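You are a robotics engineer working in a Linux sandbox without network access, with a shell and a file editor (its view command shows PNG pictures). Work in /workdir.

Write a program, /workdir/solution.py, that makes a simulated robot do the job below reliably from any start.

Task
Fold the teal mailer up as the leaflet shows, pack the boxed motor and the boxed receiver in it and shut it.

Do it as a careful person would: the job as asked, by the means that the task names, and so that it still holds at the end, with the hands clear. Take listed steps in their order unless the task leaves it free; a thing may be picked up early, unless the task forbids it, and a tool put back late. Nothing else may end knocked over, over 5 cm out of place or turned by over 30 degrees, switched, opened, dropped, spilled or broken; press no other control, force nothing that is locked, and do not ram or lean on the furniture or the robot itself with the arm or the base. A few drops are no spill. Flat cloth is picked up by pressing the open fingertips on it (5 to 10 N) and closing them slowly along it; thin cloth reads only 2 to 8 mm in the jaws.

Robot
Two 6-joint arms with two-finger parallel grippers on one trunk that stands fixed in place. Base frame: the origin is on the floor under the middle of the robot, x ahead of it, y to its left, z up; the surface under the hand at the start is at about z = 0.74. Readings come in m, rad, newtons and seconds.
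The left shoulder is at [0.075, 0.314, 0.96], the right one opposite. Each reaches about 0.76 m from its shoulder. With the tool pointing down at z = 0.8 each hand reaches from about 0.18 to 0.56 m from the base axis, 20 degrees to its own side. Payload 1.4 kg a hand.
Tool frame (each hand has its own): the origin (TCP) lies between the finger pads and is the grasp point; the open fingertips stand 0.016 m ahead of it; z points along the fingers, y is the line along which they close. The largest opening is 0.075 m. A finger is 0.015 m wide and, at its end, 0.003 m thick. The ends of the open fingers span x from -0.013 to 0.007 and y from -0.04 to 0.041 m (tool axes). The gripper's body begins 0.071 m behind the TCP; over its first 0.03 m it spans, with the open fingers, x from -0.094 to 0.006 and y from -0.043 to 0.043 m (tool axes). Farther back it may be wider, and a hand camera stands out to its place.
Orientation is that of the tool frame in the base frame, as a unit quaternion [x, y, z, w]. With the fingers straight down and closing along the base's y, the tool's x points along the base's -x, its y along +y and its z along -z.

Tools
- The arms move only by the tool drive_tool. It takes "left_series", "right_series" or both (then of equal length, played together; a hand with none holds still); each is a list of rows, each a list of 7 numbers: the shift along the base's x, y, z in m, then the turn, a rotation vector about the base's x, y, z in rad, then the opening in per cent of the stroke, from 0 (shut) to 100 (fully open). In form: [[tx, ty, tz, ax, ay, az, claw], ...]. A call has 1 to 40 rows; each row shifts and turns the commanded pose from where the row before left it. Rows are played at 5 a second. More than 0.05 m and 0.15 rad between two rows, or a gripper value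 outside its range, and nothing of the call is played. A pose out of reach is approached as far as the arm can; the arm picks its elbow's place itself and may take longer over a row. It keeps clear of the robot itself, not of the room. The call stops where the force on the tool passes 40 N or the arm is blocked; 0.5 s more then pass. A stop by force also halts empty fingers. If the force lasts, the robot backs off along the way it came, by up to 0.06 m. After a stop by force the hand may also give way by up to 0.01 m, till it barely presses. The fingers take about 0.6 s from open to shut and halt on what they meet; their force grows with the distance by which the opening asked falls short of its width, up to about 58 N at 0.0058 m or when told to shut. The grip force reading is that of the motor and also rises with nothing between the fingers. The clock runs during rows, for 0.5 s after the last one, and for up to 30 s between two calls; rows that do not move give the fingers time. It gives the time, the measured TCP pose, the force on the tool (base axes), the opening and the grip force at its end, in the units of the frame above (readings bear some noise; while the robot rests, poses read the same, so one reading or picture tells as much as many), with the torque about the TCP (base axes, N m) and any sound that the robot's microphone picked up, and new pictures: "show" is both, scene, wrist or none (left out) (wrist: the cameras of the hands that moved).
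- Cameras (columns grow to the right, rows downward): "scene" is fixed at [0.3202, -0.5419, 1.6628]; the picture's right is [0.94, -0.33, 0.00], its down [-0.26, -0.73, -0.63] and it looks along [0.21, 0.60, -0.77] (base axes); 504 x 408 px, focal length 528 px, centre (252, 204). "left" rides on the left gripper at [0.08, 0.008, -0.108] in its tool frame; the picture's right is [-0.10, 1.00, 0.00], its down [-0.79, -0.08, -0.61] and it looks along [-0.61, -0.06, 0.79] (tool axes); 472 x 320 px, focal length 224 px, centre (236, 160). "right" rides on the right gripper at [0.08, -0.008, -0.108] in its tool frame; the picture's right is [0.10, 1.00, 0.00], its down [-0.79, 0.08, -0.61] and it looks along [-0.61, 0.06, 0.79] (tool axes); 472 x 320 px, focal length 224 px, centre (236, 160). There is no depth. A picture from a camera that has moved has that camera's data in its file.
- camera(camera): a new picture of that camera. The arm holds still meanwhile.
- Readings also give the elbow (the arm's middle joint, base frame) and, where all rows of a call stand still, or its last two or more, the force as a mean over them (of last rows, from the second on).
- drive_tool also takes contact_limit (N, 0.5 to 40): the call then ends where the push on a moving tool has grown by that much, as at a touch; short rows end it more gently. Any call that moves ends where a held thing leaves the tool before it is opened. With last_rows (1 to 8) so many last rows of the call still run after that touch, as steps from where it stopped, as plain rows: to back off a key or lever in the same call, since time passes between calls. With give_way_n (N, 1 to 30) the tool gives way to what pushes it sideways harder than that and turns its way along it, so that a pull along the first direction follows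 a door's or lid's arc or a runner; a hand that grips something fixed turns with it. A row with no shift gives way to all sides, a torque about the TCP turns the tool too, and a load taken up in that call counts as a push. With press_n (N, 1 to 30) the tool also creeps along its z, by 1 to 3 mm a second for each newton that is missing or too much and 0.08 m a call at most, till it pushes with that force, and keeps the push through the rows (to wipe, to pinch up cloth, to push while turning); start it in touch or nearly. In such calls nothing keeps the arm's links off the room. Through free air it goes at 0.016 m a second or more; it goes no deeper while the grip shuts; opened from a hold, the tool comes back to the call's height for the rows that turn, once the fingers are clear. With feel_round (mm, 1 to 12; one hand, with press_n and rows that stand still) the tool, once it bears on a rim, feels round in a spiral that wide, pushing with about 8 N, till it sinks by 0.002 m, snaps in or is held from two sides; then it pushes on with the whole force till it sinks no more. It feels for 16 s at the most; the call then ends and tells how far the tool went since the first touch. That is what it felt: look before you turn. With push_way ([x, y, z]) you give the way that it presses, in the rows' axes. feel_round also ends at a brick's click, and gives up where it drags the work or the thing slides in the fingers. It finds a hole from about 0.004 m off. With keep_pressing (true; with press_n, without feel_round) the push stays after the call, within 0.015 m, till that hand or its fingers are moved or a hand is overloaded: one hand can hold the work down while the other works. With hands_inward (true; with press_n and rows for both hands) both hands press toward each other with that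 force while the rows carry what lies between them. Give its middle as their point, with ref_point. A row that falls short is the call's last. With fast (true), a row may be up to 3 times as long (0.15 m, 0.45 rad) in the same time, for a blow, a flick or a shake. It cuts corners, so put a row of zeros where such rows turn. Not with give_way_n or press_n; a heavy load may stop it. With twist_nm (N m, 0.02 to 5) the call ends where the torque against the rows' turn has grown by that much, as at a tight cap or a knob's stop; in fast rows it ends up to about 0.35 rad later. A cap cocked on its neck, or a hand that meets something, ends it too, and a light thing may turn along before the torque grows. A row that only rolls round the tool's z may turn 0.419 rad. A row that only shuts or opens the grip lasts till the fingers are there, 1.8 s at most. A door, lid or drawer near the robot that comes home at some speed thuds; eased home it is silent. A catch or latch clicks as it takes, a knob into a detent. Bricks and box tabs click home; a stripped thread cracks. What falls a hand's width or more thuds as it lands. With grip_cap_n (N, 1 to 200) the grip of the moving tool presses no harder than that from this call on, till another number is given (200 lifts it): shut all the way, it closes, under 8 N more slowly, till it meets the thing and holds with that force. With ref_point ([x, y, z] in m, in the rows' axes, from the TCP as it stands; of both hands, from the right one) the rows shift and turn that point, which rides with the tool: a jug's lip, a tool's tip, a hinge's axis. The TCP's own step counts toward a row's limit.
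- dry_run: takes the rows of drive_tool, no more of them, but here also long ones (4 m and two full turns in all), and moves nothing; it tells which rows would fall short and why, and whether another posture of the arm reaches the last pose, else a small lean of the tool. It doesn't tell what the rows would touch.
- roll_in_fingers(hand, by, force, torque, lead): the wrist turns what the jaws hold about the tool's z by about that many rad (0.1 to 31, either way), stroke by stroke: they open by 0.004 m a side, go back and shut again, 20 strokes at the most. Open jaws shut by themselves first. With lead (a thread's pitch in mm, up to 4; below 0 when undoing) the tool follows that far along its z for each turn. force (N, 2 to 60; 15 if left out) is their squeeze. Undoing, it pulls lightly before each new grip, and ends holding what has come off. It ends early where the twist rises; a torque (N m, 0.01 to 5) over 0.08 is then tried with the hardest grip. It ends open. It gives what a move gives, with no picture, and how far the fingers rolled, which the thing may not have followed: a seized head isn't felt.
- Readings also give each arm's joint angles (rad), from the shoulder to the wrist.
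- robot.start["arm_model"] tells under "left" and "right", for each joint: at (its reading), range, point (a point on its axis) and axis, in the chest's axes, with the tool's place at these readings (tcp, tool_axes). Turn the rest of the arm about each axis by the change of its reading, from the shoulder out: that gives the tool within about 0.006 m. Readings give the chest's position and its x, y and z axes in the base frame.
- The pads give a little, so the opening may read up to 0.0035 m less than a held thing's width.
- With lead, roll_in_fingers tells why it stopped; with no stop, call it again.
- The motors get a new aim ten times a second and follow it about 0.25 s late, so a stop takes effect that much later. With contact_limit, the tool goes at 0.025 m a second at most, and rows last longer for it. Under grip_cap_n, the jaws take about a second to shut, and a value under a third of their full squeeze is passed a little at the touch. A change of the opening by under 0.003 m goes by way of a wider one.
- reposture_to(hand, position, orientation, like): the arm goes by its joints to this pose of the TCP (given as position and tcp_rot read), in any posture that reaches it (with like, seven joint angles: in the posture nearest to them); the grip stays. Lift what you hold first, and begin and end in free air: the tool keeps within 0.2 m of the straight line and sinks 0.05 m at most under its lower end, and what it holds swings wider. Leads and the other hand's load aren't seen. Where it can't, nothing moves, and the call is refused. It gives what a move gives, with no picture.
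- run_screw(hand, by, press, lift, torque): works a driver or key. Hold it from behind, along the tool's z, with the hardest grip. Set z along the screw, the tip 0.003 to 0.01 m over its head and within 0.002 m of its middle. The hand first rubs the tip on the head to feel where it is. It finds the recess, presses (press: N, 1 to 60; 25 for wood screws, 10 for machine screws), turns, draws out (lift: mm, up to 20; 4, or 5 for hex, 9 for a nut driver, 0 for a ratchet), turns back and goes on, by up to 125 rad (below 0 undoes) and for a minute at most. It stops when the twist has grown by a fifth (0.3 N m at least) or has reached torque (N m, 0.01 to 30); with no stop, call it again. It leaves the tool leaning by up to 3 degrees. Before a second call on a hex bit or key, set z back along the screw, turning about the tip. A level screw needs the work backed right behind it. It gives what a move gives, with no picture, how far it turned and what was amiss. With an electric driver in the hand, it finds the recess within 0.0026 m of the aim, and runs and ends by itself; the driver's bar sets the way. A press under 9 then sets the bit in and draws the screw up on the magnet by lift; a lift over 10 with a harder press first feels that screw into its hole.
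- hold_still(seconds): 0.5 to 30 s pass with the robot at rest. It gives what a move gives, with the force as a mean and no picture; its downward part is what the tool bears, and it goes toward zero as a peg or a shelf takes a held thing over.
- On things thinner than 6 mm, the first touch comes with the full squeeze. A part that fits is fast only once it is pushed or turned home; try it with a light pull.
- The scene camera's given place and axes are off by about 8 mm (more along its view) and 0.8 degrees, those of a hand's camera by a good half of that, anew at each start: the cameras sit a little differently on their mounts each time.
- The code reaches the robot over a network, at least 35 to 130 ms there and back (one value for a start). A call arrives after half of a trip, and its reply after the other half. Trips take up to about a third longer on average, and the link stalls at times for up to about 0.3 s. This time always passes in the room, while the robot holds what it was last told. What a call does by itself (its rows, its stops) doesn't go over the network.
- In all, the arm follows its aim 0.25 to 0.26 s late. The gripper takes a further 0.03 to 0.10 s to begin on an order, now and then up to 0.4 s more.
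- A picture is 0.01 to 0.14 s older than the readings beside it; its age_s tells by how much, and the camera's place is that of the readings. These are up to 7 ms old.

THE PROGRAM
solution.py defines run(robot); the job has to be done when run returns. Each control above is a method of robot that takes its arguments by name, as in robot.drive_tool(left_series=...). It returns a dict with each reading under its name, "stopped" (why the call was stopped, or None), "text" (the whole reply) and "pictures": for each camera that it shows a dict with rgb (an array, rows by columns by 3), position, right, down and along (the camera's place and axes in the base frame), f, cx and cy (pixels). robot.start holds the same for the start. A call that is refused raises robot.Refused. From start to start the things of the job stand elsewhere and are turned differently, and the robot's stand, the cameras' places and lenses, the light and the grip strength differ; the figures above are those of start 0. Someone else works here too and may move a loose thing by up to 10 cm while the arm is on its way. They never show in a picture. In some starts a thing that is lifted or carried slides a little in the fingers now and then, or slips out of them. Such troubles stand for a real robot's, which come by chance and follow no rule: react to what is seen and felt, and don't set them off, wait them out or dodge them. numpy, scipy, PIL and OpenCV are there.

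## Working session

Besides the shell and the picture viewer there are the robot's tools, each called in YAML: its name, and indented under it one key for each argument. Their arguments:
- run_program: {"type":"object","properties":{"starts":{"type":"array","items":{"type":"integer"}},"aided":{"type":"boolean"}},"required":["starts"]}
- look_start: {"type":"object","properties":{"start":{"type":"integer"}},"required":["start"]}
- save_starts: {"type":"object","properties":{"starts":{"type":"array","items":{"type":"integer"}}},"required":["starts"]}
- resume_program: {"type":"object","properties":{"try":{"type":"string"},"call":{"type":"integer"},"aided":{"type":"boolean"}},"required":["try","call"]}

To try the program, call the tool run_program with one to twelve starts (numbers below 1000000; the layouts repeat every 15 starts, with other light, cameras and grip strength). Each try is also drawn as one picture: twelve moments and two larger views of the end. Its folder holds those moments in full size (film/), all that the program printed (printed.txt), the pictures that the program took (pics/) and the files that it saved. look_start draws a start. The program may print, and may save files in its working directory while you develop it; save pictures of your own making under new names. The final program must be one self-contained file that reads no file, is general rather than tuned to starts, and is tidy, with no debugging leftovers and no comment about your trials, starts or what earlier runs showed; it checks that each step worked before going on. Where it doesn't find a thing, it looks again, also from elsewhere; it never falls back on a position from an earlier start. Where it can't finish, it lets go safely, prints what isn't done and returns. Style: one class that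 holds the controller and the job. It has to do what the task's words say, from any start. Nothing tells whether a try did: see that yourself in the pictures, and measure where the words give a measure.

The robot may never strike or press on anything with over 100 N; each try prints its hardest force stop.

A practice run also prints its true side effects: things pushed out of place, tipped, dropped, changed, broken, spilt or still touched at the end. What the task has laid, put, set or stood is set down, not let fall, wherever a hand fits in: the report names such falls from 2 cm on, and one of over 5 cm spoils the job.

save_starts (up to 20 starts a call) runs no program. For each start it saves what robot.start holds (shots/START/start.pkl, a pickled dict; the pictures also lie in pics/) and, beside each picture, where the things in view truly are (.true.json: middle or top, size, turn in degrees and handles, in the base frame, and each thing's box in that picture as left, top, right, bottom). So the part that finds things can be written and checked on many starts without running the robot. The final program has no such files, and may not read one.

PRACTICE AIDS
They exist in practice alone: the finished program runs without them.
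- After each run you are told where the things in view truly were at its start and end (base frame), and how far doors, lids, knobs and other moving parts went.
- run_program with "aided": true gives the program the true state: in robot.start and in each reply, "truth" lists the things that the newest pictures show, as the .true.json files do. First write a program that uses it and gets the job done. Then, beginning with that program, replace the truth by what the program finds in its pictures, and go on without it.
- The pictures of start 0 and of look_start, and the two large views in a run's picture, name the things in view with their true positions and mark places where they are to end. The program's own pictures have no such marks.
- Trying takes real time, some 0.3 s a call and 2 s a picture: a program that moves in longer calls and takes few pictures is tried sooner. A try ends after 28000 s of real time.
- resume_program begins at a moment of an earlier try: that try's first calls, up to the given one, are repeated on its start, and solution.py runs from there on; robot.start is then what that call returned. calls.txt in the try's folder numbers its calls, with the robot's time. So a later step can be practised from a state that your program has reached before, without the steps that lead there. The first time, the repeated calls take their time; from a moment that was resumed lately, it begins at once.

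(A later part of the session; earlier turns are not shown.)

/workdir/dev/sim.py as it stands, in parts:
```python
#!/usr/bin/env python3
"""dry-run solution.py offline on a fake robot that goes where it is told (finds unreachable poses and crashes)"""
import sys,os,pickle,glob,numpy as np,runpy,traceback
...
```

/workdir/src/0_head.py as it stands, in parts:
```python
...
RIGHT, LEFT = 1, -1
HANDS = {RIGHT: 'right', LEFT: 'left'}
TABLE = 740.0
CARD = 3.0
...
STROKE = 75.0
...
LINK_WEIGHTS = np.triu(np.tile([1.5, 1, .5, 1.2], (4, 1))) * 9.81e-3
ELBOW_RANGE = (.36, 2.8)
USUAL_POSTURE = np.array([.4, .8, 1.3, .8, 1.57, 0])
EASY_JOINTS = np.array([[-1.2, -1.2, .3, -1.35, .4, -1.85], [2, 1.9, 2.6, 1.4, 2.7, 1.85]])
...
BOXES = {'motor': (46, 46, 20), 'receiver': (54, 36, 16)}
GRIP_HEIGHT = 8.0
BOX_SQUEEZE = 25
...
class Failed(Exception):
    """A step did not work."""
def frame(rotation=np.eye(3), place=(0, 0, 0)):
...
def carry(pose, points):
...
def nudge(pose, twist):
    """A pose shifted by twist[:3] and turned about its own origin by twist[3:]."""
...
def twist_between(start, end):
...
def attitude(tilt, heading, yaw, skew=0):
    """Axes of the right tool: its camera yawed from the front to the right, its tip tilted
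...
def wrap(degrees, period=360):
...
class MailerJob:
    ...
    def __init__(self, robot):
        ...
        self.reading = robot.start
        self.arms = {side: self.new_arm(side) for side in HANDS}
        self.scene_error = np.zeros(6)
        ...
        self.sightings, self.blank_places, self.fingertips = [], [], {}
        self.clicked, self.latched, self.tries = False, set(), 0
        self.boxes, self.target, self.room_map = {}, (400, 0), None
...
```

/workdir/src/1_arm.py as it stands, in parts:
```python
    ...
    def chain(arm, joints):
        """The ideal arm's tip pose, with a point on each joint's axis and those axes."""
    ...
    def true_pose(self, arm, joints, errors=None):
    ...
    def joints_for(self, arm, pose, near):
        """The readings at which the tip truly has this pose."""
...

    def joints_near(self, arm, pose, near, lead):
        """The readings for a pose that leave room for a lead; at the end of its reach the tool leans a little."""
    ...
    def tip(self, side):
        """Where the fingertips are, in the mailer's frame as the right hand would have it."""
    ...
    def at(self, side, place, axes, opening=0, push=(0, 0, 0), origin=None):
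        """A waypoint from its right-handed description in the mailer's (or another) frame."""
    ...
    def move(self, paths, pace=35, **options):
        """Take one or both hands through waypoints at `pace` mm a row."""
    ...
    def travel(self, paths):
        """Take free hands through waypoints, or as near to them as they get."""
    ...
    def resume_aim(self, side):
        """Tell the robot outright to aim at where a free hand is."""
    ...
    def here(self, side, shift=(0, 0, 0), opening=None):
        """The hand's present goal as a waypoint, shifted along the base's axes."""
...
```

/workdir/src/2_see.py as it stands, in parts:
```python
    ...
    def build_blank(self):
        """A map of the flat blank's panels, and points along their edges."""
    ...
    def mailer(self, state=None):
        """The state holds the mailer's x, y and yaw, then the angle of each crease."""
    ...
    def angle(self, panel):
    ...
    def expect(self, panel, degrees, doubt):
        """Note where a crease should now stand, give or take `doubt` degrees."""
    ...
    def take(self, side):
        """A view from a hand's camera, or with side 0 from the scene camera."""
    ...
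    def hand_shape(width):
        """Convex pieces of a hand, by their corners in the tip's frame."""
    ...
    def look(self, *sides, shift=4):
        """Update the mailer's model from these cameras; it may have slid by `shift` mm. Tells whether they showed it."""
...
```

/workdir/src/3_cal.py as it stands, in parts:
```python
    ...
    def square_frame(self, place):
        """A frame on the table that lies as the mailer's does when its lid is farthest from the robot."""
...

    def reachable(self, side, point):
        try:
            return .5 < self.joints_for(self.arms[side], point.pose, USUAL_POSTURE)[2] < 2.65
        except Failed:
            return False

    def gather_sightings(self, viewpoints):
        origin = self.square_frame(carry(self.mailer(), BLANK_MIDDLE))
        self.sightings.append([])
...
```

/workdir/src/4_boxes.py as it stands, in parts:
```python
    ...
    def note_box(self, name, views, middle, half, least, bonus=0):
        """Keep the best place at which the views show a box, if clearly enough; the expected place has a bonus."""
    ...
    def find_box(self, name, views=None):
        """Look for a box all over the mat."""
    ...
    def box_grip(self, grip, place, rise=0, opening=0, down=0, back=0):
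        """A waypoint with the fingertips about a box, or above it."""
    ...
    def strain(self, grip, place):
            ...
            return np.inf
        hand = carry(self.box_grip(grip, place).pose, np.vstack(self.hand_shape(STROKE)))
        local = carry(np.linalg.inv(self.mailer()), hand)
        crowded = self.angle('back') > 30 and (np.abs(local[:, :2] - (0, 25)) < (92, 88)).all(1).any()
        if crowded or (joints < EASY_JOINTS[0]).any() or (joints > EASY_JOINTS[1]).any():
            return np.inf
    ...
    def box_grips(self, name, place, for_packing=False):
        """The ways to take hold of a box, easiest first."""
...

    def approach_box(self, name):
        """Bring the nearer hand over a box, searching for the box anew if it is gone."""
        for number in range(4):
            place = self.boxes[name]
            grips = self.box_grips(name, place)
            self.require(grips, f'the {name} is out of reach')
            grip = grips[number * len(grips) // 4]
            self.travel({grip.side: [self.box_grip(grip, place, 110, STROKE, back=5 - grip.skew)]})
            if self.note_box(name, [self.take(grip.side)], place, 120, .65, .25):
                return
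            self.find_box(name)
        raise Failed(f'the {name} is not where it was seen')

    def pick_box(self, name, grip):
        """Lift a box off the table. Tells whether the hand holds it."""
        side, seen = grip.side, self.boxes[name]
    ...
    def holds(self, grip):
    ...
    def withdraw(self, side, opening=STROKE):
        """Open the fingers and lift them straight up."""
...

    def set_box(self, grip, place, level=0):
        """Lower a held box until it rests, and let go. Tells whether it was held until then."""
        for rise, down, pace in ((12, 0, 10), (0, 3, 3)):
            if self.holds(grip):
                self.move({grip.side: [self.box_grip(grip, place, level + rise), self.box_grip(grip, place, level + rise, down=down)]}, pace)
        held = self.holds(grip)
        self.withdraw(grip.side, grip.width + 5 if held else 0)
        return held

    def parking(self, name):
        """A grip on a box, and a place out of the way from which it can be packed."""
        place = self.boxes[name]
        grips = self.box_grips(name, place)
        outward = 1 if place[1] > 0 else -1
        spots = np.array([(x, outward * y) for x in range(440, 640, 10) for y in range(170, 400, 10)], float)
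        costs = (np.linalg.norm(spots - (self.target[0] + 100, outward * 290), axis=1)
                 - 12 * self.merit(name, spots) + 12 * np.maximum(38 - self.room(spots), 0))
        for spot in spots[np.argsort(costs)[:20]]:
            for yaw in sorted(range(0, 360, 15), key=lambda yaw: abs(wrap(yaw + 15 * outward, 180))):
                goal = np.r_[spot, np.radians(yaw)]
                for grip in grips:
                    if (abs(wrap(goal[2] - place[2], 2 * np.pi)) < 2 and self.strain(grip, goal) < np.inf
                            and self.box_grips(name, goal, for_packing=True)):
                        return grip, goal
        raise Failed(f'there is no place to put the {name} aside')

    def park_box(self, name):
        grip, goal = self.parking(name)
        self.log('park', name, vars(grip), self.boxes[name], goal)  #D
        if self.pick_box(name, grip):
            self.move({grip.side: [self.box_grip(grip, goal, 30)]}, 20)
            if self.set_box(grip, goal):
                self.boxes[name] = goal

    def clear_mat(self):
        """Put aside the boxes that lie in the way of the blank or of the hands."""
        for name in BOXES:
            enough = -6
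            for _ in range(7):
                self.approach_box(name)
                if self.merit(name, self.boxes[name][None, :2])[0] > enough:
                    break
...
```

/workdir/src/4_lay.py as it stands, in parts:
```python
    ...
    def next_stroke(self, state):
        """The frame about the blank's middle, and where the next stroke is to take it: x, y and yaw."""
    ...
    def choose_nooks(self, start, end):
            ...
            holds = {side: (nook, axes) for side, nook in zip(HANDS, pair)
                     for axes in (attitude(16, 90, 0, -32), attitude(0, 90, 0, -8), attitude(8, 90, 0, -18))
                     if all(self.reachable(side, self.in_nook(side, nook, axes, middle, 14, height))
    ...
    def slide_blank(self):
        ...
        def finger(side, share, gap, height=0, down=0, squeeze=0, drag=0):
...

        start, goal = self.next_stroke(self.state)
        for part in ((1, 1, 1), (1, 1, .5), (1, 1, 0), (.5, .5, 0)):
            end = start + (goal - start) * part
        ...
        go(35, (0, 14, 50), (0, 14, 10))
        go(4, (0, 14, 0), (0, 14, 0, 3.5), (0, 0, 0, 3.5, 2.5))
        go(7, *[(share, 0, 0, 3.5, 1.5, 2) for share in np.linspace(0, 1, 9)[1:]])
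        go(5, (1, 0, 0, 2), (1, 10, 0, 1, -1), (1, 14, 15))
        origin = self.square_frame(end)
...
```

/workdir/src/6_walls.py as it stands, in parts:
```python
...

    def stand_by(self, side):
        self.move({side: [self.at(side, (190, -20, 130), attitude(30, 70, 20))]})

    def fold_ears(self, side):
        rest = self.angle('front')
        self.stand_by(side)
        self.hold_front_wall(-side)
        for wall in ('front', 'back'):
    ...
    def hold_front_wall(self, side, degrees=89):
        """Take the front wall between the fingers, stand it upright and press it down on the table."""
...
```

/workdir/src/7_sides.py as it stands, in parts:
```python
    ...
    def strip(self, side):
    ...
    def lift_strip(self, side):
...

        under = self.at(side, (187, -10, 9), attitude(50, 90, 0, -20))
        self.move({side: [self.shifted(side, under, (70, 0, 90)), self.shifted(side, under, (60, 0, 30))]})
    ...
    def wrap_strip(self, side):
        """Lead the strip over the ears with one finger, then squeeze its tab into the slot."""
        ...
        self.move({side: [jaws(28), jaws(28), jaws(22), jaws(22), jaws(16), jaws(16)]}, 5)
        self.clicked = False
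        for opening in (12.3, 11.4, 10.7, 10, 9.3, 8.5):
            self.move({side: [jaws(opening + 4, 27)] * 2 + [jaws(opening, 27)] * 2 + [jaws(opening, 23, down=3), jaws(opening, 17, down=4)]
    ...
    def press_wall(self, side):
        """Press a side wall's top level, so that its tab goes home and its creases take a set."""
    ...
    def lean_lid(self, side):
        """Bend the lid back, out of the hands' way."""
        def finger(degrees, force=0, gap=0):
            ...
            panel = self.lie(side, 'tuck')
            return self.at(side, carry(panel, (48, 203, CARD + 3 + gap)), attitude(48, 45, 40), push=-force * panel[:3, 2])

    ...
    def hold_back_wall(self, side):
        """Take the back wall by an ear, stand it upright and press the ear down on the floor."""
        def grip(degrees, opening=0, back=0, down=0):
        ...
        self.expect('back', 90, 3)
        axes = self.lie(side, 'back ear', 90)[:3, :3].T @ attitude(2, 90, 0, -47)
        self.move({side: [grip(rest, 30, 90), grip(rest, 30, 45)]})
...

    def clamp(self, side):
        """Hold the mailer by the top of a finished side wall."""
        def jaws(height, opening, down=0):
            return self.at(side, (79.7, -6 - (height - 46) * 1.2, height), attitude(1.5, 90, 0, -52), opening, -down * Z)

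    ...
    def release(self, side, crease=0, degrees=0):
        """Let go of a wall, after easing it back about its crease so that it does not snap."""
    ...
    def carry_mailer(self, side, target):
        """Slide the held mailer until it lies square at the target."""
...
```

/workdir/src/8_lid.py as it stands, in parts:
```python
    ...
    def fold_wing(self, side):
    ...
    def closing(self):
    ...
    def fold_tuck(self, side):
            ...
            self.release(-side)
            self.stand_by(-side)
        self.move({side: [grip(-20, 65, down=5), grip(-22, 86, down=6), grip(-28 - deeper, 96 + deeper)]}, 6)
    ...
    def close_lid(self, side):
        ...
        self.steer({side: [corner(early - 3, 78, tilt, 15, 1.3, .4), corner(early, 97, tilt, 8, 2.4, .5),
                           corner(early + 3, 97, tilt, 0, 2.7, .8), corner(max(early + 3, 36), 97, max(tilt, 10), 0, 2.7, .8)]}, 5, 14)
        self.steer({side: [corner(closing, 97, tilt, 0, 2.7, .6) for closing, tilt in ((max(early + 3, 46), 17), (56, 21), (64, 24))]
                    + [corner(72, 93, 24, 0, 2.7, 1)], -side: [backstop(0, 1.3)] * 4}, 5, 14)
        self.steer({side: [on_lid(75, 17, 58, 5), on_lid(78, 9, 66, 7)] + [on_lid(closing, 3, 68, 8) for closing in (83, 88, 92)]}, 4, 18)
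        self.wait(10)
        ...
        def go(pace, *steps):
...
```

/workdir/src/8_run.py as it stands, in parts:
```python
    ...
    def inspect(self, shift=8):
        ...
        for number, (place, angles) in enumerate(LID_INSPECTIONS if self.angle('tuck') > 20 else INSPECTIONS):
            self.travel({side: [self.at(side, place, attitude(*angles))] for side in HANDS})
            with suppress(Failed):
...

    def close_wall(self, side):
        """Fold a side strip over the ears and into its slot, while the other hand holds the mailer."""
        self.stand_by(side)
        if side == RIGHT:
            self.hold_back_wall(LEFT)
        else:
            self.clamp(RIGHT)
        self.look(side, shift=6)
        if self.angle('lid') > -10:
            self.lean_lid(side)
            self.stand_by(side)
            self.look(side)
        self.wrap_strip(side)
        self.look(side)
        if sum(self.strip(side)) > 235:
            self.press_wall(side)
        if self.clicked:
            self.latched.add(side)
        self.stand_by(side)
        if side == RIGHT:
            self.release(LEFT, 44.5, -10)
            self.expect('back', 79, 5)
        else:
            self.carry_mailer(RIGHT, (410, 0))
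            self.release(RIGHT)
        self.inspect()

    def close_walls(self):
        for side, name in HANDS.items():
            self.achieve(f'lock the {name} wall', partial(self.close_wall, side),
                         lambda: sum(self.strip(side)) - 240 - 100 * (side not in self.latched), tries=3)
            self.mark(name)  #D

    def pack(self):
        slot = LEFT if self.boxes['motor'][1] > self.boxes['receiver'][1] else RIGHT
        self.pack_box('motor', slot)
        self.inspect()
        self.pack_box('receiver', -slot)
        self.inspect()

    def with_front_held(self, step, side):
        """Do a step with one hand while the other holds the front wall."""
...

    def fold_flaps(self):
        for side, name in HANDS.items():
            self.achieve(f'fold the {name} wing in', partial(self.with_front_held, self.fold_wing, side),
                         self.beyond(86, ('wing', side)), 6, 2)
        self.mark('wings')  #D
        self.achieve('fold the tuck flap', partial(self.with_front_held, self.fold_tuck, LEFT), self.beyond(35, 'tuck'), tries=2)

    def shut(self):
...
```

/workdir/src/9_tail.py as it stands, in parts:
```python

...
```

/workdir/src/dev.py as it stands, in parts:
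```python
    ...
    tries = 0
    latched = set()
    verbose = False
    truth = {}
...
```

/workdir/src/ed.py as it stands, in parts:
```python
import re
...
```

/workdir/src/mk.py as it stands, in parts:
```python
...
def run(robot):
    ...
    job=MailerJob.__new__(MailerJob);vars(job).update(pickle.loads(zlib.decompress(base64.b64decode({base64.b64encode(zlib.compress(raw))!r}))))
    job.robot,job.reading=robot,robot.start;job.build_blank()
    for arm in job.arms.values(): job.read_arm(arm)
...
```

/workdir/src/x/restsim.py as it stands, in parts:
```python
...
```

```bash
cd /workdir
sed 's/  */ /g; s/\[ /[/g; s/ \]/]/g' runs/097_start17/log.txt | awk '$1>=283 && $1<=345' | cut -c1-215; for s in 15 19 20 24; do echo == $s; sed 's/  */ /g; s/\[ /[/g; s/ \]/]/g' runs/097_start$s/log.txt | awk '/MARK s4/{f=1} f&&/LOOK/{print; n++} n>=7{exit}' | cut -c1-120; done
```

```text
283 raised [0.405, 0.007, 0.741] -87.0 front=80.3 back=43.0 lid=9.4 Rfe=93.2 Rbe=87.4 Ro=38.8 Rt=1.2 Lfe=94.8 Lbe=91.1 Lo=86.0 Lt=7.0 Li=6.2
287 LOOK [-1, 1] 0.46/344 [409.9 1.] -86.3 d [-0.3 -4.5] front=80(80) back=41(43) lid=12(9) Rfe=95(93) Rbe=89(87) Ro=40(39) Lfe=94(95) Lbe=93(91) Lo=39(40)
291 LOOK [1, -1] 0.76/426 [411.3 2.7] -87.4 d [1. -2.8] front=75 back=41 lid=13 Rfe=95(93) Rbe=89(87) Ro=40(39) Lfe=94(95) Lbe=93(91) Lo=41(40)
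291 TRY raise the left wall 0 margin 16.1
291 MARK s4 t=599
296 LOOK [1] 0.63/254 [420.7 5.9] -84.1 d [9.4 3.2] front=75(80) back=89(89) lid=12(9) Rfe=96 Rbe=90 Ro=40 Lfe=94(95) Lbe=90~4(86) Lo=41(40)
302 LOOK [1] 0.62/265 [433.2 1.7] -73.8 d [12.5 -4.2] front=76(80) back=89(89) lid=-15(-16) Rfe=96(93) Rbe=90 Ro=40 Lfe=94(95) Lbe=90~4(78) Lo=41(23)
306 (90, 75, 10) [0.424, 0.0, 0.744] -75.0 Rfe=93.1 Rbe=90.1 Ro=90.4 Rt=80.3 Ri=10.4 Lfe=94.7 Lbe=78.4 Lo=22.9 Lt=1.2 Li=1.3
308 (88, 90, 60) [0.424, 0.0, 0.743] -75.0 front=80.6 Rfe=90.3 Rbe=89.3 Ro=89.5 Rt=89.4 Ri=59.1 Lfe=94.7 Lbe=78.2 Lo=21.8 Lt=1.2 Li=1.3
310 r [81.4 -0.1 20.7] e [3.4 -2.1 -0.3] F [-0.8 0.9 -1.3] w18 stopped in row 9 (right hand): the held thing left the tool; the commanded pose is now the measured one
313 12.30 [0.425, 0.001, 0.743] -74.0 front=80.7 Rfe=89.4 Rbe=89.3 Ro=89.4 Rt=72.2 Ri=101.7 Lfe=94.7 Lbe=78.0 Lo=22.7 Lt=1.2 Li=1.2
315 11.40 [0.425, 0.001, 0.743] -75.0 front=80.7 Rfe=89.4 Rbe=89.3 Ro=89.5 Rt=71.0 Ri=103.3 Lfe=94.7 Lbe=77.9 Lo=21.9 Lt=1.2 Li=1.2
317 10.70 [0.425, 0.0, 0.743] -74.0 front=80.5 Rfe=89.3 Rbe=89.3 Ro=89.7 Rt=69.8 Ri=106.8 Lfe=94.7 Lbe=77.6 Lo=27.9 Lt=1.2 Li=1.2
319 10 [0.425, 0.001, 0.743] -74.0 front=80.4 Rfe=89.4 Rbe=89.3 Ro=89.6 Rt=79.2 Ri=99.9 Lfe=94.7 Lbe=78.1 Lo=28.2 Lt=1.2 Li=1.2
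320 r [83.2 -8.5 6.9] e [3.8 -10.5 -10.1] F [0.1 -0.4 -0.9] w13 heard: click
321 9.30 [0.425, 0.001, 0.742] -74.0 front=80.3 Rfe=89.5 Rbe=89.3 Ro=89.6 Rt=79.3 Ri=99.8 Lfe=94.7 Lbe=77.4 Lo=25.3 Lt=1.2 Li=1.2
323 open [0.425, 0.001, 0.743] -74.0 front=80.3 Rfe=89.5 Rbe=89.3 Ro=89.6 Rt=79.3 Ri=99.8 Lfe=94.7 Lbe=77.6 Lo=25.5 Lt=1.2 Li=1.2
325 LOOK [1] 0.39/129 [438.3 2.8] -73.6 d [5.1 1.1] front=76 back=89 lid=-15 Rfe=96(90) Rbe=90(89) Ro=83(90) Rt=82~4(79) Ri=97~4(100) Lfe=94(95) Lbe=89~3(78) Lo=41(26)
325 TROUBLE lock the right wall the mailer is not as it should be 
338 LOOK [1, -1] 0.64/444 [426.8 -2.4] -67.1 d [-6.5 -4.1] front=82 back=71 lid=-22 Rfe=96~8(89) Rbe=90~8(89) Rw=-3(0) Ro=95~4(90) Rt=85~6(79) Ri=97~8(100) Lfe=95~3(95) Lbe=75(74) Lo=17(16)
338 TRY lock the right wall 0 margin -63.1
343 LOOK [1] 0.53/220 [439.6 0.6] -58.0 d [12.9 3.] front=82(82) back=90(85) lid=-21(-15) Rfe=96~8(89) Rbe=89~8 Rw=-3 Ro=95 Rt=85~6(79) Ri=97~8(100) Lfe=95~3(95) Lbe=90~4(82) Lo=17(17)
== 15
320 LOOK [1] 0.78/249 [410.5 4.2] -85.4 d [6.2 5.2] front=81(82) back=89(88) lid=10(10) Rfe=100 Rbe=86 Ro=39 Lfe=94(94) 
326 LOOK [1] 0.77/242 [411.4 3.6] -84.9 d [0.9 -0.6] front=81(82) back=89(88) lid=-22(-22) Rfe=100 Rbe=86 Ro=39 Rt=3(1) 
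343 LOOK [1] 0.72/79 [414.2 -0.9] -84.1 d [2.8 -4.5] front=81 back=89 lid=-23 Rfe=100(89) Rbe=86(89) Ro=87(90) Rt=82~4(8
355 LOOK [1, -1] 0.68/465 [411.4 -2.4] -83.2 d [-2.8 -1.5] front=81 back=83 lid=-23 Rfe=100(89) Rbe=86(89) Ro=90(89) Rt=
359 LOOK [-1] 0.64/223 [411. -4.9] -83.2 d [-0.4 -2.5] front=81(82) back=83(82) lid=-23(-21) Rfe=100(89) Rbe=86(89) Ro=9
376 LOOK [-1] 0.75/133 [416.7 -1.] -83.9 d [5.7 3.9] front=82(82) back=83 lid=-22 Rfe=100(89) Rbe=86(89) Ro=90(89) Rt=87
389 LOOK [1, -1] 0.72/361 [406.2 0.6] -89.5 d [-3.8 0.6] front=81 back=83 lid=-23 Rfe=100(89) Rbe=86(89) Ro=90(89) Rt=87
== 19
317 LOOK [1] 0.72/267 [398. -4.7] -81.8 d [5.2 3.7] front=80(81) back=89(89) lid=11(9) Rfe=96 Rbe=88 Ro=38 Rt=3(1) Lfe=9
323 LOOK [1] 0.70/269 [407.3 -6.7] -75.9 d [9.3 -2.] front=81(81) back=89(89) lid=-16(-17) Rfe=96 Rbe=88 Ro=38 Rt=3(1) L
346 LOOK [1] 0.65/91 [411.3 -7.8] -76.4 d [4. -1.2] front=81 back=89 lid=-16 Rfe=96(89) Rbe=88(89) Ro=86(90) Rt=82~4(80)
358 LOOK [1, -1] 0.52/464 [408. -8.3] -76.5 d [-3.3 -0.4] front=81 back=81 lid=-16 Rfe=96(89) Rbe=88(89) Ro=88(89) Rt=87
362 LOOK [1, -1, 0] 0.88/594 [408.3 -9.4] -76.8 d [-2.9 -1.6] front=80 back=84 lid=-23 Rfe=96~8(89) Rbe=76~3(89) Ro=90(8
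366 LOOK [-1] 0.67/210 [407.7 -9.7] -76.0 d [-0.6 -0.3] front=80(81) back=83(81) lid=-20(-17) Rfe=96~8(89) Rbe=76~3(89) 
385 LOOK [-1] 0.77/118 [410.4 -7.7] -76.3 d [2.8 2.1] front=81(81) back=83 lid=-20 Rfe=96~8(89) Rbe=75~3(89) Ro=90(89) R
== 20
320 LOOK [1] 0.81/263 [417.4 11.6] -81.2 d [4.8 5.9] front=81(82) back=90(89) lid=9(9) Rfe=94 Rbe=86 Ro=38 Rt=3(1) Lfe=9
326 LOOK [1] 0.83/240 [418.4 10.4] -81.2 d [1. -1.2] front=81(82) back=90(89) lid=-22(-21) Rfe=94 Rbe=87 Ro=39 Rt=3(1) L
351 LOOK [1] 0.63/87 [421.6 6.8] -81.3 d [3.2 -3.6] front=81 back=89 lid=-23 Rfe=94(90) Rbe=87(89) Ro=86(90) Rt=82~4(77)
363 LOOK [1, -1] 0.82/463 [419. 4.] -80.6 d [-2.6 -2.8] front=81 back=83 lid=-23 Rfe=94(89) Rbe=87(89) Ro=94(89) Rt=87~4
367 LOOK [-1] 0.65/231 [417.7 4.1] -81.0 d [-1.2 0.] front=81(82) back=84(81) lid=-23(-21) Rfe=94(89) Rbe=87(89) Ro=94(8
385 LOOK [-1] 0.74/140 [421.8 7.7] -80.5 d [4.1 3.7] front=82(82) back=83 lid=-23 Rfe=94(89) Rbe=87(89) Ro=92(89) Rt=87~
398 LOOK [1, -1] 0.66/385 [408.3 -1.6] -89.8 d [-1.7 -1.6] front=81 back=83 lid=-23 Rfe=94(89) Rbe=87(89) Ro=92(89) Rt=8
== 24
303 LOOK [1] 0.74/258 [410.2 3.6] -86.8 d [5.1 4.9] front=81(81) back=88(88) lid=11(9) Rfe=99 Rbe=87 Ro=39 Lfe=88~7(93) 
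309 LOOK [1] 0.74/242 [412.4 4.4] -85.6 d [2.2 0.8] front=81(82) back=88(88) lid=-21(-21) Rfe=99 Rbe=88 Ro=39 Rt=3(1) Lf
332 LOOK [1] 0.63/83 [415.1 3.2] -84.5 d [2.7 -1.2] front=81 back=88(87) lid=-21 Rfe=99(89) Rbe=88 Ro=85(90) Rt=82~4(81)
344 LOOK [1, -1] 0.67/412 [413.5 -1.5] -82.4 d [-1.6 -4.7] front=81 back=82 lid=-21(-20) Rfe=99(89) Rbe=88(89) Ro=89(89)
348 LOOK [-1] 0.61/221 [413.5 -5.9] -82.4 d [0. -4.4] front=80(81) back=83(81) lid=-21(-20) Rfe=99(89) Rbe=88(89) Ro=90(
366 LOOK [-1] 0.83/126 [415.7 -2.4] -82.2 d [2.2 3.5] front=81(81) back=83 lid=-21 Rfe=99(89) Rbe=88(89) Ro=90(89) Rt=87
379 LOOK [1, -1] 0.69/333 [408.4 -0.6] -89.8 d [-1.6 -0.6] front=80 back=83 lid=-22(-20) Rfe=99(89) Rbe=88(89) Ro=90(89)
```

```bash
cd /workdir/src; cp -r /workdir/src /workdir/dev/src_0800; cat > /tmp/e.py <<'E'
from ed import *
# trunk
sub('0_head.py',"ELBOW_RANGE =","TRUNK_FRONT, TRUNK_TOP = 159, 940\nELBOW_RANGE =")
sub('0_head.py',"        self.arms = {side","        self.hand_corners = np.vstack(self.hand_shape(STROKE))\n        self.arms = {side")
sub('0_head.py',"self.clicked, self.latched, self.tries = False, set(), 0","self.clicked, self.tries = False, 0")
sub('dev.py',"    latched = set()\n","")
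fn('1_arm.py','joints_near','''
    def trunk_room(self, arm, joints):
        """How far a hand stays ahead of the robot's trunk."""
        corners = carry(self.chain(arm, joints)[0], self.hand_corners)
        return (corners[:, 0] + np.maximum(corners[:, 2] - TRUNK_TOP, 0)).min() - TRUNK_FRONT

    def joints_near(self, arm, pose, near, lead):
        """The readings for a pose that leave room for a lead; at the end of its reach the tool leans a little."""
        def miss(joints):
            return np.r_[twist_between(self.true_pose(arm, joints), pose) * np.repeat((1, 20), 3),
                         min(0, self.trunk_room(arm, joints + lead) - 2)]

        bounds = arm.limits.T + ((.045,), (-.045,)) - (np.minimum(lead, 0), np.maximum(lead, 0))
        with suppress(Failed):
            joints = self.joints_for(arm, pose, near)
            if (bounds[0] < joints).all() and (joints < bounds[1]).all() and self.trunk_room(arm, joints + lead) > 2:
                return joints
        fit = least_squares(miss, np.clip(near, *bounds), bounds=bounds, ftol=1e-5)
        self.leaned = max(getattr(self, 'leaned', 0), np.linalg.norm(fit.fun) / 20)  #D
        self.require(np.linalg.norm(fit.fun) < 6, f'the {arm.name} hand cannot reach its place')
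        return fit.x
''')
fn('3_cal.py','reachable','''
    def reachable(self, side, point):
        try:
            joints = self.joints_for(self.arms[side], point.pose, USUAL_POSTURE)
        except Failed:
            return False
        return .5 < joints[2] < 2.65 and self.trunk_room(self.arms[side], joints) > 12
''')
sub('4_boxes.py',"np.vstack(self.hand_shape(STROKE)))","self.hand_corners)")
sub('4_boxes.py',"(joints > EASY_JOINTS[1]).any():","(joints > EASY_JOINTS[1]).any() or self.trunk_room(arm, joints[0]) < 0:")
# steer
fn('1_arm.py','steer','''
    def steer(self, paths, pace, limit, most):
        """Take hands to one waypoint after another, making up by `most` mm for how far they missed the last."""
        extra = {side: np.zeros(3) for side in paths}
        for points in zip(*paths.values()):
            self.move({side: [SimpleNamespace(**{**vars(point), 'pose': frame(place=extra[side]) @ point.pose})]
                       for side, point in zip(paths, points)}, pace)
            for side, point in zip(paths, points):
                arm = self.arms[side]
                miss = (point.pose - self.true_pose(arm, arm.joints))[:3, 3]
                self.log('  steer', side, miss @ self.mailer()[:3, :3], extra[side] @ self.mailer()[:3, :3], self.peek(side) if self.angle('tuck') > 20 and side == RIGHT else '')  #D
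                self.require(np.linalg.norm(miss) < limit, 'a hand is held up')
                extra[side] = np.clip(extra[side] + .7 * miss, np.negative(most), most)
''')
sub('8_lid.py',"0, 2.7, .8)]}, 5, 14)","0, 2.7, .8)]}, 5, 14, 10)")
sub('8_lid.py',"* 4}, 5, 14)","* 4}, 5, 14, 10)")
sub('8_lid.py',"on_lid(78, 9, 66, 7)] + [on_lid(closing, 3, 68, 8) for closing in (83, 88, 92)]}, 4, 18)","on_lid(78, 9, 66, 8)] + [on_lid(closing, 3, 68, 9) for closing in (83, 88, 92)]}, 4, 20, (5, 5, 0))")
# drag
sub('4_lay.py',"for axes in (attitude(16, 90, 0, -32), attitude(0, 90, 0, -8), attitude(8, 90, 0, -18))","for axes in (attitude(*angles) for angles in NOOK_ATTITUDES[::-1])")
sub('0_head.py',"BOXES =","NOOK_ATTITUDES = [(8, 90, 0, -18), (0, 90, 0, -8), (16, 90, 0, -32), (0, 90, 45, -8), (0, 90, 80, -6)]\nBOXES =")
sub('4_lay.py',"""        start, goal = self.next_stroke(self.state)
        for part""","""        def follow(pace, *steps):
            self.steer({side: [finger(side, *step) for step in steps] for side in HANDS}, pace, 45, (22, 22, 0))

        start, goal = self.next_stroke(self.state)
        for part""")
sub('4_lay.py',"""        go(4, (0, 14, 0), (0, 14, 0, 3.5), (0, 0, 0, 3.5, 2.5))
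        go(7, *[(share, 0, 0, 3.5, 1.5, 2) for share in np.linspace(0, 1, 9)[1:]])
""","""        go(4, (0, 14, 0), (0, 14, 0, 3.5))
        follow(4, *[(0, 0, 0, 3.5, 2.5)] * 3)
        count = 2 + int(np.linalg.norm((end - start) * (1, 1, 170)) / 15)
        follow(7, *[(min(1, number / count), 0, 0, 3.5, 1.5, 2) for number in range(1, count + 3)])
""")
# walls
sub('7_sides.py',"-6 - (height - 46) * 1.2, height)","-6 - (height - 46) * .25, height)")
sub('7_sides.py',"(48, 203, CARD + 3 + gap)","(42, 213, CARD + 3 + gap)")
sub('7_sides.py',"attitude(2, 90, 0, -47)","attitude(-2, 90, 0, -47)")
sub('7_sides.py','''"""Take the back wall by an ear, stand it upright and press the ear down on the floor."""''',
 '''"""Take the back wall by an ear, stand it upright and press the ear, and the floor's far side, down."""''')
sub('7_sides.py',"""    def clamp(self, side):""","""    def lean_aside(self, side, degrees):
        \"\"\"Lean a holding hand towards its own side, to make room for the other.\"\"\"
        arm = self.arms[side]
        pose = nudge(arm.goal, np.r_[0, 0, 0, side * np.radians(degrees) * self.mailer()[:3, 1]])
        self.move({side: [SimpleNamespace(pose=pose, opening=arm.opening, push=arm.force)]}, 3)

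    def clamp(self, side):""")
sub('7_sides.py',"        self.clicked = False\n","")
s=open('7_sides.py').read()+'''
    def slide_mailer(self, target):
        """Take the mailer by its front wall and slide it to a place, unless it lies about there."""
        swing = wrap(self.state[2] + np.pi / 2, 2 * np.pi)
        if np.linalg.norm(np.r_[self.state[:2] - target, 150 * swing]) > 28:
            side = LEFT if 250 * swing + self.state[1] + target[1] > 0 else RIGHT
            self.log('slide mailer', side, target)  #D
            self.stand_by(-side)
            self.hold_front_wall(side, self.angle('front'))
            self.carry_mailer(side, target)
            self.release(side)
            self.inspect()
'''
open('7_sides.py','w').write(s)
fn('6_walls.py','stand_by','''
    def stand_by(self, side):
        self.move({side: [self.at(side, (190, -20, 130), attitude(30, 70, 20), origin=self.square_frame(self.state))]})
''')
sub('6_walls.py',"""        rest = self.angle('front')
        self.stand_by(side)
        self.hold_front_wall(-side)""","""        self.slide_mailer(self.target)
        rest = self.angle('front')
        self.stand_by(side)
        self.hold_front_wall(-side)""")
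sub('7_sides.py',"""        under = self.at(side, (187""","""        self.slide_mailer(self.target)
        under = self.at(side, (187""")
sub('8_run.py',"self.travel({side: [self.at(side, place, attitude(*angles))] for side in HANDS})","self.travel({side: [self.at(side, place, attitude(*angles), origin=self.square_frame(self.state))] for side in HANDS})")
fn('8_run.py','close_wall','''
    def close_wall(self, side):
        """Fold a side strip over the ears and into its slot, while the other hand holds the mailer."""
        self.slide_mailer(self.target)
        self.stand_by(side)
        if side == RIGHT:
            self.hold_back_wall(LEFT)
            if self.angle('lid') > -10:
                self.look(side, shift=6)
                self.lean_lid(side)
                self.stand_by(side)
            self.lean_aside(LEFT, 3.5)
        else:
            self.clamp(RIGHT)
        self.look(side, shift=6)
        if not self.clicked or sum(self.strip(side)) < 235:
            self.clicked = False
            self.wrap_strip(side)
            self.look(side)
        if sum(self.strip(side)) > 235:
            self.press_wall(side)
        self.stand_by(side)
        if side == RIGHT:
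            self.release(LEFT, 44.5, -10)
            self.expect('back', 79, 5)
        else:
            self.carry_mailer(RIGHT, PACKING_PLACE if self.clicked else self.target)
            self.release(RIGHT)
        self.inspect()
''')
fn('8_run.py','close_walls','''
    def close_walls(self):
        for side, name in HANDS.items():
            self.clicked = False
            self.achieve(f'lock the {name} wall', partial(self.close_wall, side),
                         lambda: sum(self.strip(side)) - 240 - 100 * (not self.clicked), tries=3)
            self.mark(name)  #D
        self.target = PACKING_PLACE
''')
sub('0_head.py',"GRIP_HEIGHT =","PACKING_PLACE = (422, 0)\nGRIP_HEIGHT =")
fn('8_run.py','pack','''
    def pack(self):
        for name in BOXES:
            self.achieve(f'put the {name} in the mailer', partial(self.pack_box, name), partial(self.depth_in_mailer, name), tries=9)
''')
fn('8_run.py','with_front_held','''
    def crease_wing(self, side):
        self.slide_mailer(self.target)
        self.hold_front_wall(-side, self.angle('front'))
        self.look(side)
        self.fold_wing(side)
        self.stand_by(side)
        self.release(-side)
        self.inspect()

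    def crease_tuck(self):
        self.slide_mailer(self.target)
        if self.angle('tuck') < 20:
            self.hold_front_wall(RIGHT, self.angle('front'))
            self.look(LEFT)
        self.fold_tuck(LEFT)
        self.inspect()
''')
fn('8_run.py','fold_flaps','''
    def fold_flaps(self):
        for side, name in HANDS.items():
            self.achieve(f'fold the {name} wing in', partial(self.crease_wing, side), self.beyond(86, ('wing', side)), 6, 3)
        self.mark('wings')  #D
        self.achieve('fold the tuck flap', self.crease_tuck, self.beyond(50, 'tuck'), 15, 3)
''')
fn('8_run.py','shut','''
    def tuck_in(self):
        if self.angle('tuck') < 35:
            self.crease_tuck()
        self.close_lid(RIGHT)

    def shut(self):
        self.achieve('shut the lid', self.tuck_in, lambda: self.closing() - 76, tries=3)
''')
sub('7_sides.py',"""        if np.linalg.norm(np.r_[self.state[:2] - target, 150 * swing]) > 28:
""","""        if np.linalg.norm(np.r_[self.state[:2] - target, 150 * swing]) > 28 and self.closing() < 15:
""")
# boxes
fn('4_boxes.py','approach_box','''
    def approach_box(self, name):
        """Bring the nearer hand over a box, searching for the box anew if it is gone. Tells whether it got there."""
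        for number in range(4):
            place = self.boxes[name]
            grips = self.box_grips(name, place)
            if not grips:
                return False
            grip = grips[number * len(grips) // 4]
            self.travel({grip.side: [self.box_grip(grip, place, 110, STROKE, back=5 - grip.skew)]})
            if self.note_box(name, [self.take(grip.side)], place, 120, .65, .25):
                return bool(self.box_grips(name, self.boxes[name]))
            self.find_box(name)
        raise Failed(f'the {name} is not where it was seen')
''')
fn('4_boxes.py','set_box','''
    def set_box(self, grip, place, level=0):
        """Lower a held box until it rests, and let go. Tells whether it was held until then."""
        for rise, down, pace in ((12, 0, 10), (0, 3, 3)):
            if self.holds(grip):
                self.move({grip.side: [self.box_grip(grip, place, level + rise), self.box_grip(grip, place, level + rise, down=down)]}, pace)
                self.require(self.tip(grip.side)[2] < 50 or not self.holds(grip), 'the box rests on a wall')
        held = self.holds(grip)
        self.withdraw(grip.side, grip.width + 5 if held else 0)
        return held

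    def shift_box(self, name, grip, deliver):
        """Pick a box up and deliver it to a new place; if that fails, put it back."""
        if not self.pick_box(name, grip):
            return
        try:
            deliver()
        except Failed:
            if self.holds(grip):
                self.resume_aim(grip.side)
                self.move({grip.side: [self.here(grip.side, 40 * Z), self.box_grip(grip, self.boxes[name], 85)]}, 20)
                self.set_box(grip, self.boxes[name])
            raise
''')
fn('4_boxes.py','park_box','''
    def park_box(self, name):
        def deliver():
            self.move({grip.side: [self.box_grip(grip, goal, 30)]}, 20)
            if self.set_box(grip, goal):
                self.boxes[name] = goal

        grip, goal = self.parking(name)
        self.log('park', name, vars(grip), self.boxes[name], goal)  #D
        self.shift_box(name, grip, deliver)
''')
sub('4_boxes.py',"""                self.approach_box(name)
                if self.merit""","""                self.require(self.approach_box(name), f'the {name} is out of reach')
                if self.merit""")
fn('4_boxes.py','pack_box','''
    def in_mailer(self, name):
        """A box's x and y in the mailer's frame."""
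        return carry(np.linalg.inv(self.mailer()), (*self.boxes[name][:2], TABLE))[:2]

    def depth_in_mailer(self, name):
        """By how many mm a box's middle lies within the mailer's walls."""
        return min((72, 42) - np.abs(self.in_mailer(name)))

    def stow_box(self, name, grip):
        """Carry the held box over the mailer and set it down in the half away from the other box."""
        def inside(x):
            return np.r_[carry(self.mailer(), (x, 1, 0))[:2], self.state[2]]

        other, = set(BOXES) - {name}
        side, square = grip.side, SimpleNamespace(**{**vars(grip), 'quarter': 0})
        slot = -34 if self.in_mailer(other)[0] > (0 if self.depth_in_mailer(other) > 0 else self.in_mailer(name)[0]) else 34
        self.move({side: [self.box_grip(grip, self.boxes[name], 70), self.box_grip(square, inside(side * 190), 85)]}, 20)
        if self.holds(grip):
            self.look(-side)
            self.move({side: [self.box_grip(square, inside(slot), 85)]}, 20)
        held = self.set_box(square, inside(slot), CARD)
        self.move({side: [self.at(side, (side * slot - 25, 0, 115), attitude(0, 0, 90), STROKE)]})
        if held:
            self.boxes[name] = inside(slot)
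        seen = self.note_box(name, [self.take(side)], inside(slot), 40, .55)
        self.stand_by(side)
        if not held and not seen:
            self.find_box(name)

    def pack_box(self, name):
        """Put a box in the mailer, or first where it can be gripped for that."""
        if not self.approach_box(name):
            if self.depth_in_mailer(name) < 0:
                self.inspect()
                self.slide_mailer((self.target[0], -140 * np.sign(self.boxes[name][1])))
            return
        grips = self.box_grips(name, self.boxes[name], for_packing=True)
        if not grips or abs(self.state[1]) > 70 and abs(self.boxes[name][1]) < 200:
            self.park_box(name)
        elif abs(self.state[1]) > 70:
            self.inspect()
            self.slide_mailer(self.target)
        else:
            self.log('pack', name, vars(grips[0]))  #D
            self.shift_box(name, grips[0], partial(self.stow_box, name, grips[0]))
            if self.depth_in_mailer(name) > 0:
                self.inspect()
''')
sub('mk.py',"job.build_blank()","job.build_blank();job.hand_corners=np.vstack(job.hand_shape(STROKE))\n    for arm in job.arms.values(): arm.limits[2]=ELBOW_RANGE")
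E
python3 - < /tmp/e.py && ./mk.py dragsim.py && R=100 python3 ../dev/sim.py 2>&1 | cut -c1-170 | tail -50
```

```text
say 0 1
say 1 1
say 2 1
say 3 1
say 4 1
say 5 1
say 6 1
say 7 1
say 8 2
say 9 1
say 10 1
say 11 1
say 12 2
say 13 3
say 14 1
ok t=522
```

```bash
cd /workdir/src; ./mk.py restsim.py 096_start15 s1 >/dev/null; for x in "405 0 0" "368 0 0"; do set -- $x; echo X0=$x; X0=$1 Y0=$2 A0=$3 R=90 python3 ../dev/sim.py 2>&1 | grep -E "LEAN|GAP|BODY|TROUBLE|FAILED|ok|UNREACH|Error|line" | cut -c1-170 | head -40; done
```

```text
X0=405 0 0
126 ['raise_walls:1905', 'achieve:1869', 'raise_back_wall:1430'] GAP 8@36/37
128 ['raise_walls:1905', 'achieve:1869', 'raise_back_wall:1433'] GAP 12@0/15 r:tuck-1@11/15s21
229 ['close_wall:1935', 'w:2215', 'wrap_strip:1600'] GAP 7@4/9
310 ['crease_tuck:1974', 'fold_tuck:1743', 'release:1672'] AIMGAP 17@2/7
ok t=618
X0=368 0 0
126 ['raise_walls:1905', 'achieve:1869', 'raise_back_wall:1430'] GAP 9@36/37
143 ['raise_walls:1908', 'achieve:1869', 'crease_front_wall:1475'] rJ3 0.07 LEAN 4
144 ['raise_walls:1908', 'achieve:1869', 'crease_front_wall:1476'] LEAN 2
217 ['achieve:1869', 'close_wall:1924', 'hold_back_wall:1649'] LEAN 9
223 ['achieve:1869', 'close_wall:1929', 'lean_aside:1656'] LEAN 9
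228 ['close_wall:1935', 'w:2215', 'wrap_strip:1599'] GAP 1@2/3
229 ['close_wall:1935', 'w:2215', 'wrap_strip:1600'] GAP -21@4/9 AIMGAP 12@4/9
230 ['close_wall:1935', 'w:2215', 'wrap_strip:1602'] GAP -14@12/13 AIMGAP 11@12/13
231 ['close_wall:1935', 'w:2215', 'wrap_strip:1602'] GAP -14@0/15 AIMGAP 11@14/15
232 ['close_wall:1935', 'w:2215', 'wrap_strip:1602'] GAP -14@0/15 AIMGAP 12@14/15
233 ['close_wall:1935', 'w:2215', 'wrap_strip:1602'] GAP -13@0/15 AIMGAP 12@14/15
234 ['close_wall:1935', 'w:2215', 'wrap_strip:1602'] GAP -13@0/15 AIMGAP 12@14/15
235 ['close_wall:1935', 'w:2215', 'wrap_strip:1602'] GAP -13@0/15 AIMGAP 13@14/15
236 ['close_wall:1935', 'w:2215', 'wrap_strip:1607'] GAP -12@0/4 AIMGAP 21@0/4
237 ['close_wall:1935', 'w:2215', 'wrap_strip:1609'] GAP -11@0/8 r:Ri0@0/8s14
238 ['achieve:1869', 'close_wall:1938', 'press_wall:1617'] GAP 7@5/6
239 ['achieve:1869', 'close_wall:1938', 'press_wall:1618'] GAP 3@4/7
241 ['achieve:1869', 'close_wall:1938', 'press_wall:1621'] GAP 3@0/8
243 ['achieve:1869', 'close_wall:1941', 'release:1670'] LEAN 5
249 ['achieve:1869', 'close_wall:1931', 'clamp:1664'] r:Ro0@4/6s14 r:Rt-0@5/6s21 r:Ri-1@4/6s21 LEAN 13
255 ['close_wall:1935', 'w:2215', 'wrap_strip:1600'] GAP 12@4/9 AIMGAP 12@4/9
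256 ['close_wall:1935', 'w:2215', 'wrap_strip:1602'] AIMGAP 21@10/13
257 ['close_wall:1935', 'w:2215', 'wrap_strip:1602'] AIMGAP 19@0/15
258 ['close_wall:1935', 'w:2215', 'wrap_strip:1602'] AIMGAP 19@0/15
259 ['close_wall:1935', 'w:2215', 'wrap_strip:1602'] AIMGAP 20@0/15
260 ['close_wall:1935', 'w:2215', 'wrap_strip:1602'] AIMGAP 20@0/15
261 ['close_wall:1935', 'w:2215', 'wrap_strip:1602'] AIMGAP 20@0/15
262 ['close_wall:1935', 'w:2215', 'wrap_strip:1607'] AIMGAP 21@0/4
265 ['achieve:1869', 'close_wall:1938', 'press_wall:1618'] AIMGAP 22@4/7
267 ['achieve:1869', 'close_wall:1938', 'press_wall:1621'] AIMGAP 22@0/8
269 ['achieve:1869', 'close_wall:1944', 'carry_mailer:1678'] LEAN 3
310 ['crease_tuck:1974', 'fold_tuck:1743', 'release:1672'] AIMGAP 17@2/7
ok t=621
```

```bash
cd /workdir/src; python3 - <<'E'
from ed import *
sub('8_run.py',"PACKING_PLACE if self.clicked else self.target","self.target")
sub('8_run.py',"""        self.target = PACKING_PLACE
""","")
sub('8_run.py',"""    def close_walls(self):
""","""    def close_walls(self):
        self.target = PACKING_PLACE
""")
sub('8_run.py',"lean_aside(LEFT, 3.5)","lean_aside(LEFT, 4)")
sub('7_sides.py',"> 28 and","> 26 and")
E
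./mk.py restsim.py 096_start15 s1 >/dev/null; for x in "397 0 0" "368 0 0"; do set -- $x; echo X0=$x; X0=$1 Y0=$2 A0=$3 R=90 python3 ../dev/sim.py 2>&1 | grep -E "LEAN|GAP|BODY|TROUBLE|FAILED|ok|UNREACH|Error|line" | cut -c1-170 | head -40; done; ./mk.py; python3 -m pyflakes ../solution.py 2>/dev/null | head
```

```text
X0=397 0 0
126 ['raise_walls:1905', 'achieve:1869', 'raise_back_wall:1430'] GAP 8@36/37
229 ['close_wall:1935', 'w:2215', 'wrap_strip:1600'] GAP 7@4/9
310 ['crease_tuck:1974', 'fold_tuck:1743', 'release:1672'] AIMGAP 17@2/7
ok t=618
X0=368 0 0
126 ['raise_walls:1905', 'achieve:1869', 'raise_back_wall:1430'] GAP 9@36/37
143 ['raise_walls:1908', 'achieve:1869', 'crease_front_wall:1475'] rJ3 0.07 LEAN 4
144 ['raise_walls:1908', 'achieve:1869', 'crease_front_wall:1476'] LEAN 2
238 ['close_wall:1935', 'w:2215', 'wrap_strip:1600'] GAP 12@4/9
319 ['crease_tuck:1974', 'fold_tuck:1743', 'release:1672'] AIMGAP 17@2/7
ok t=637
```

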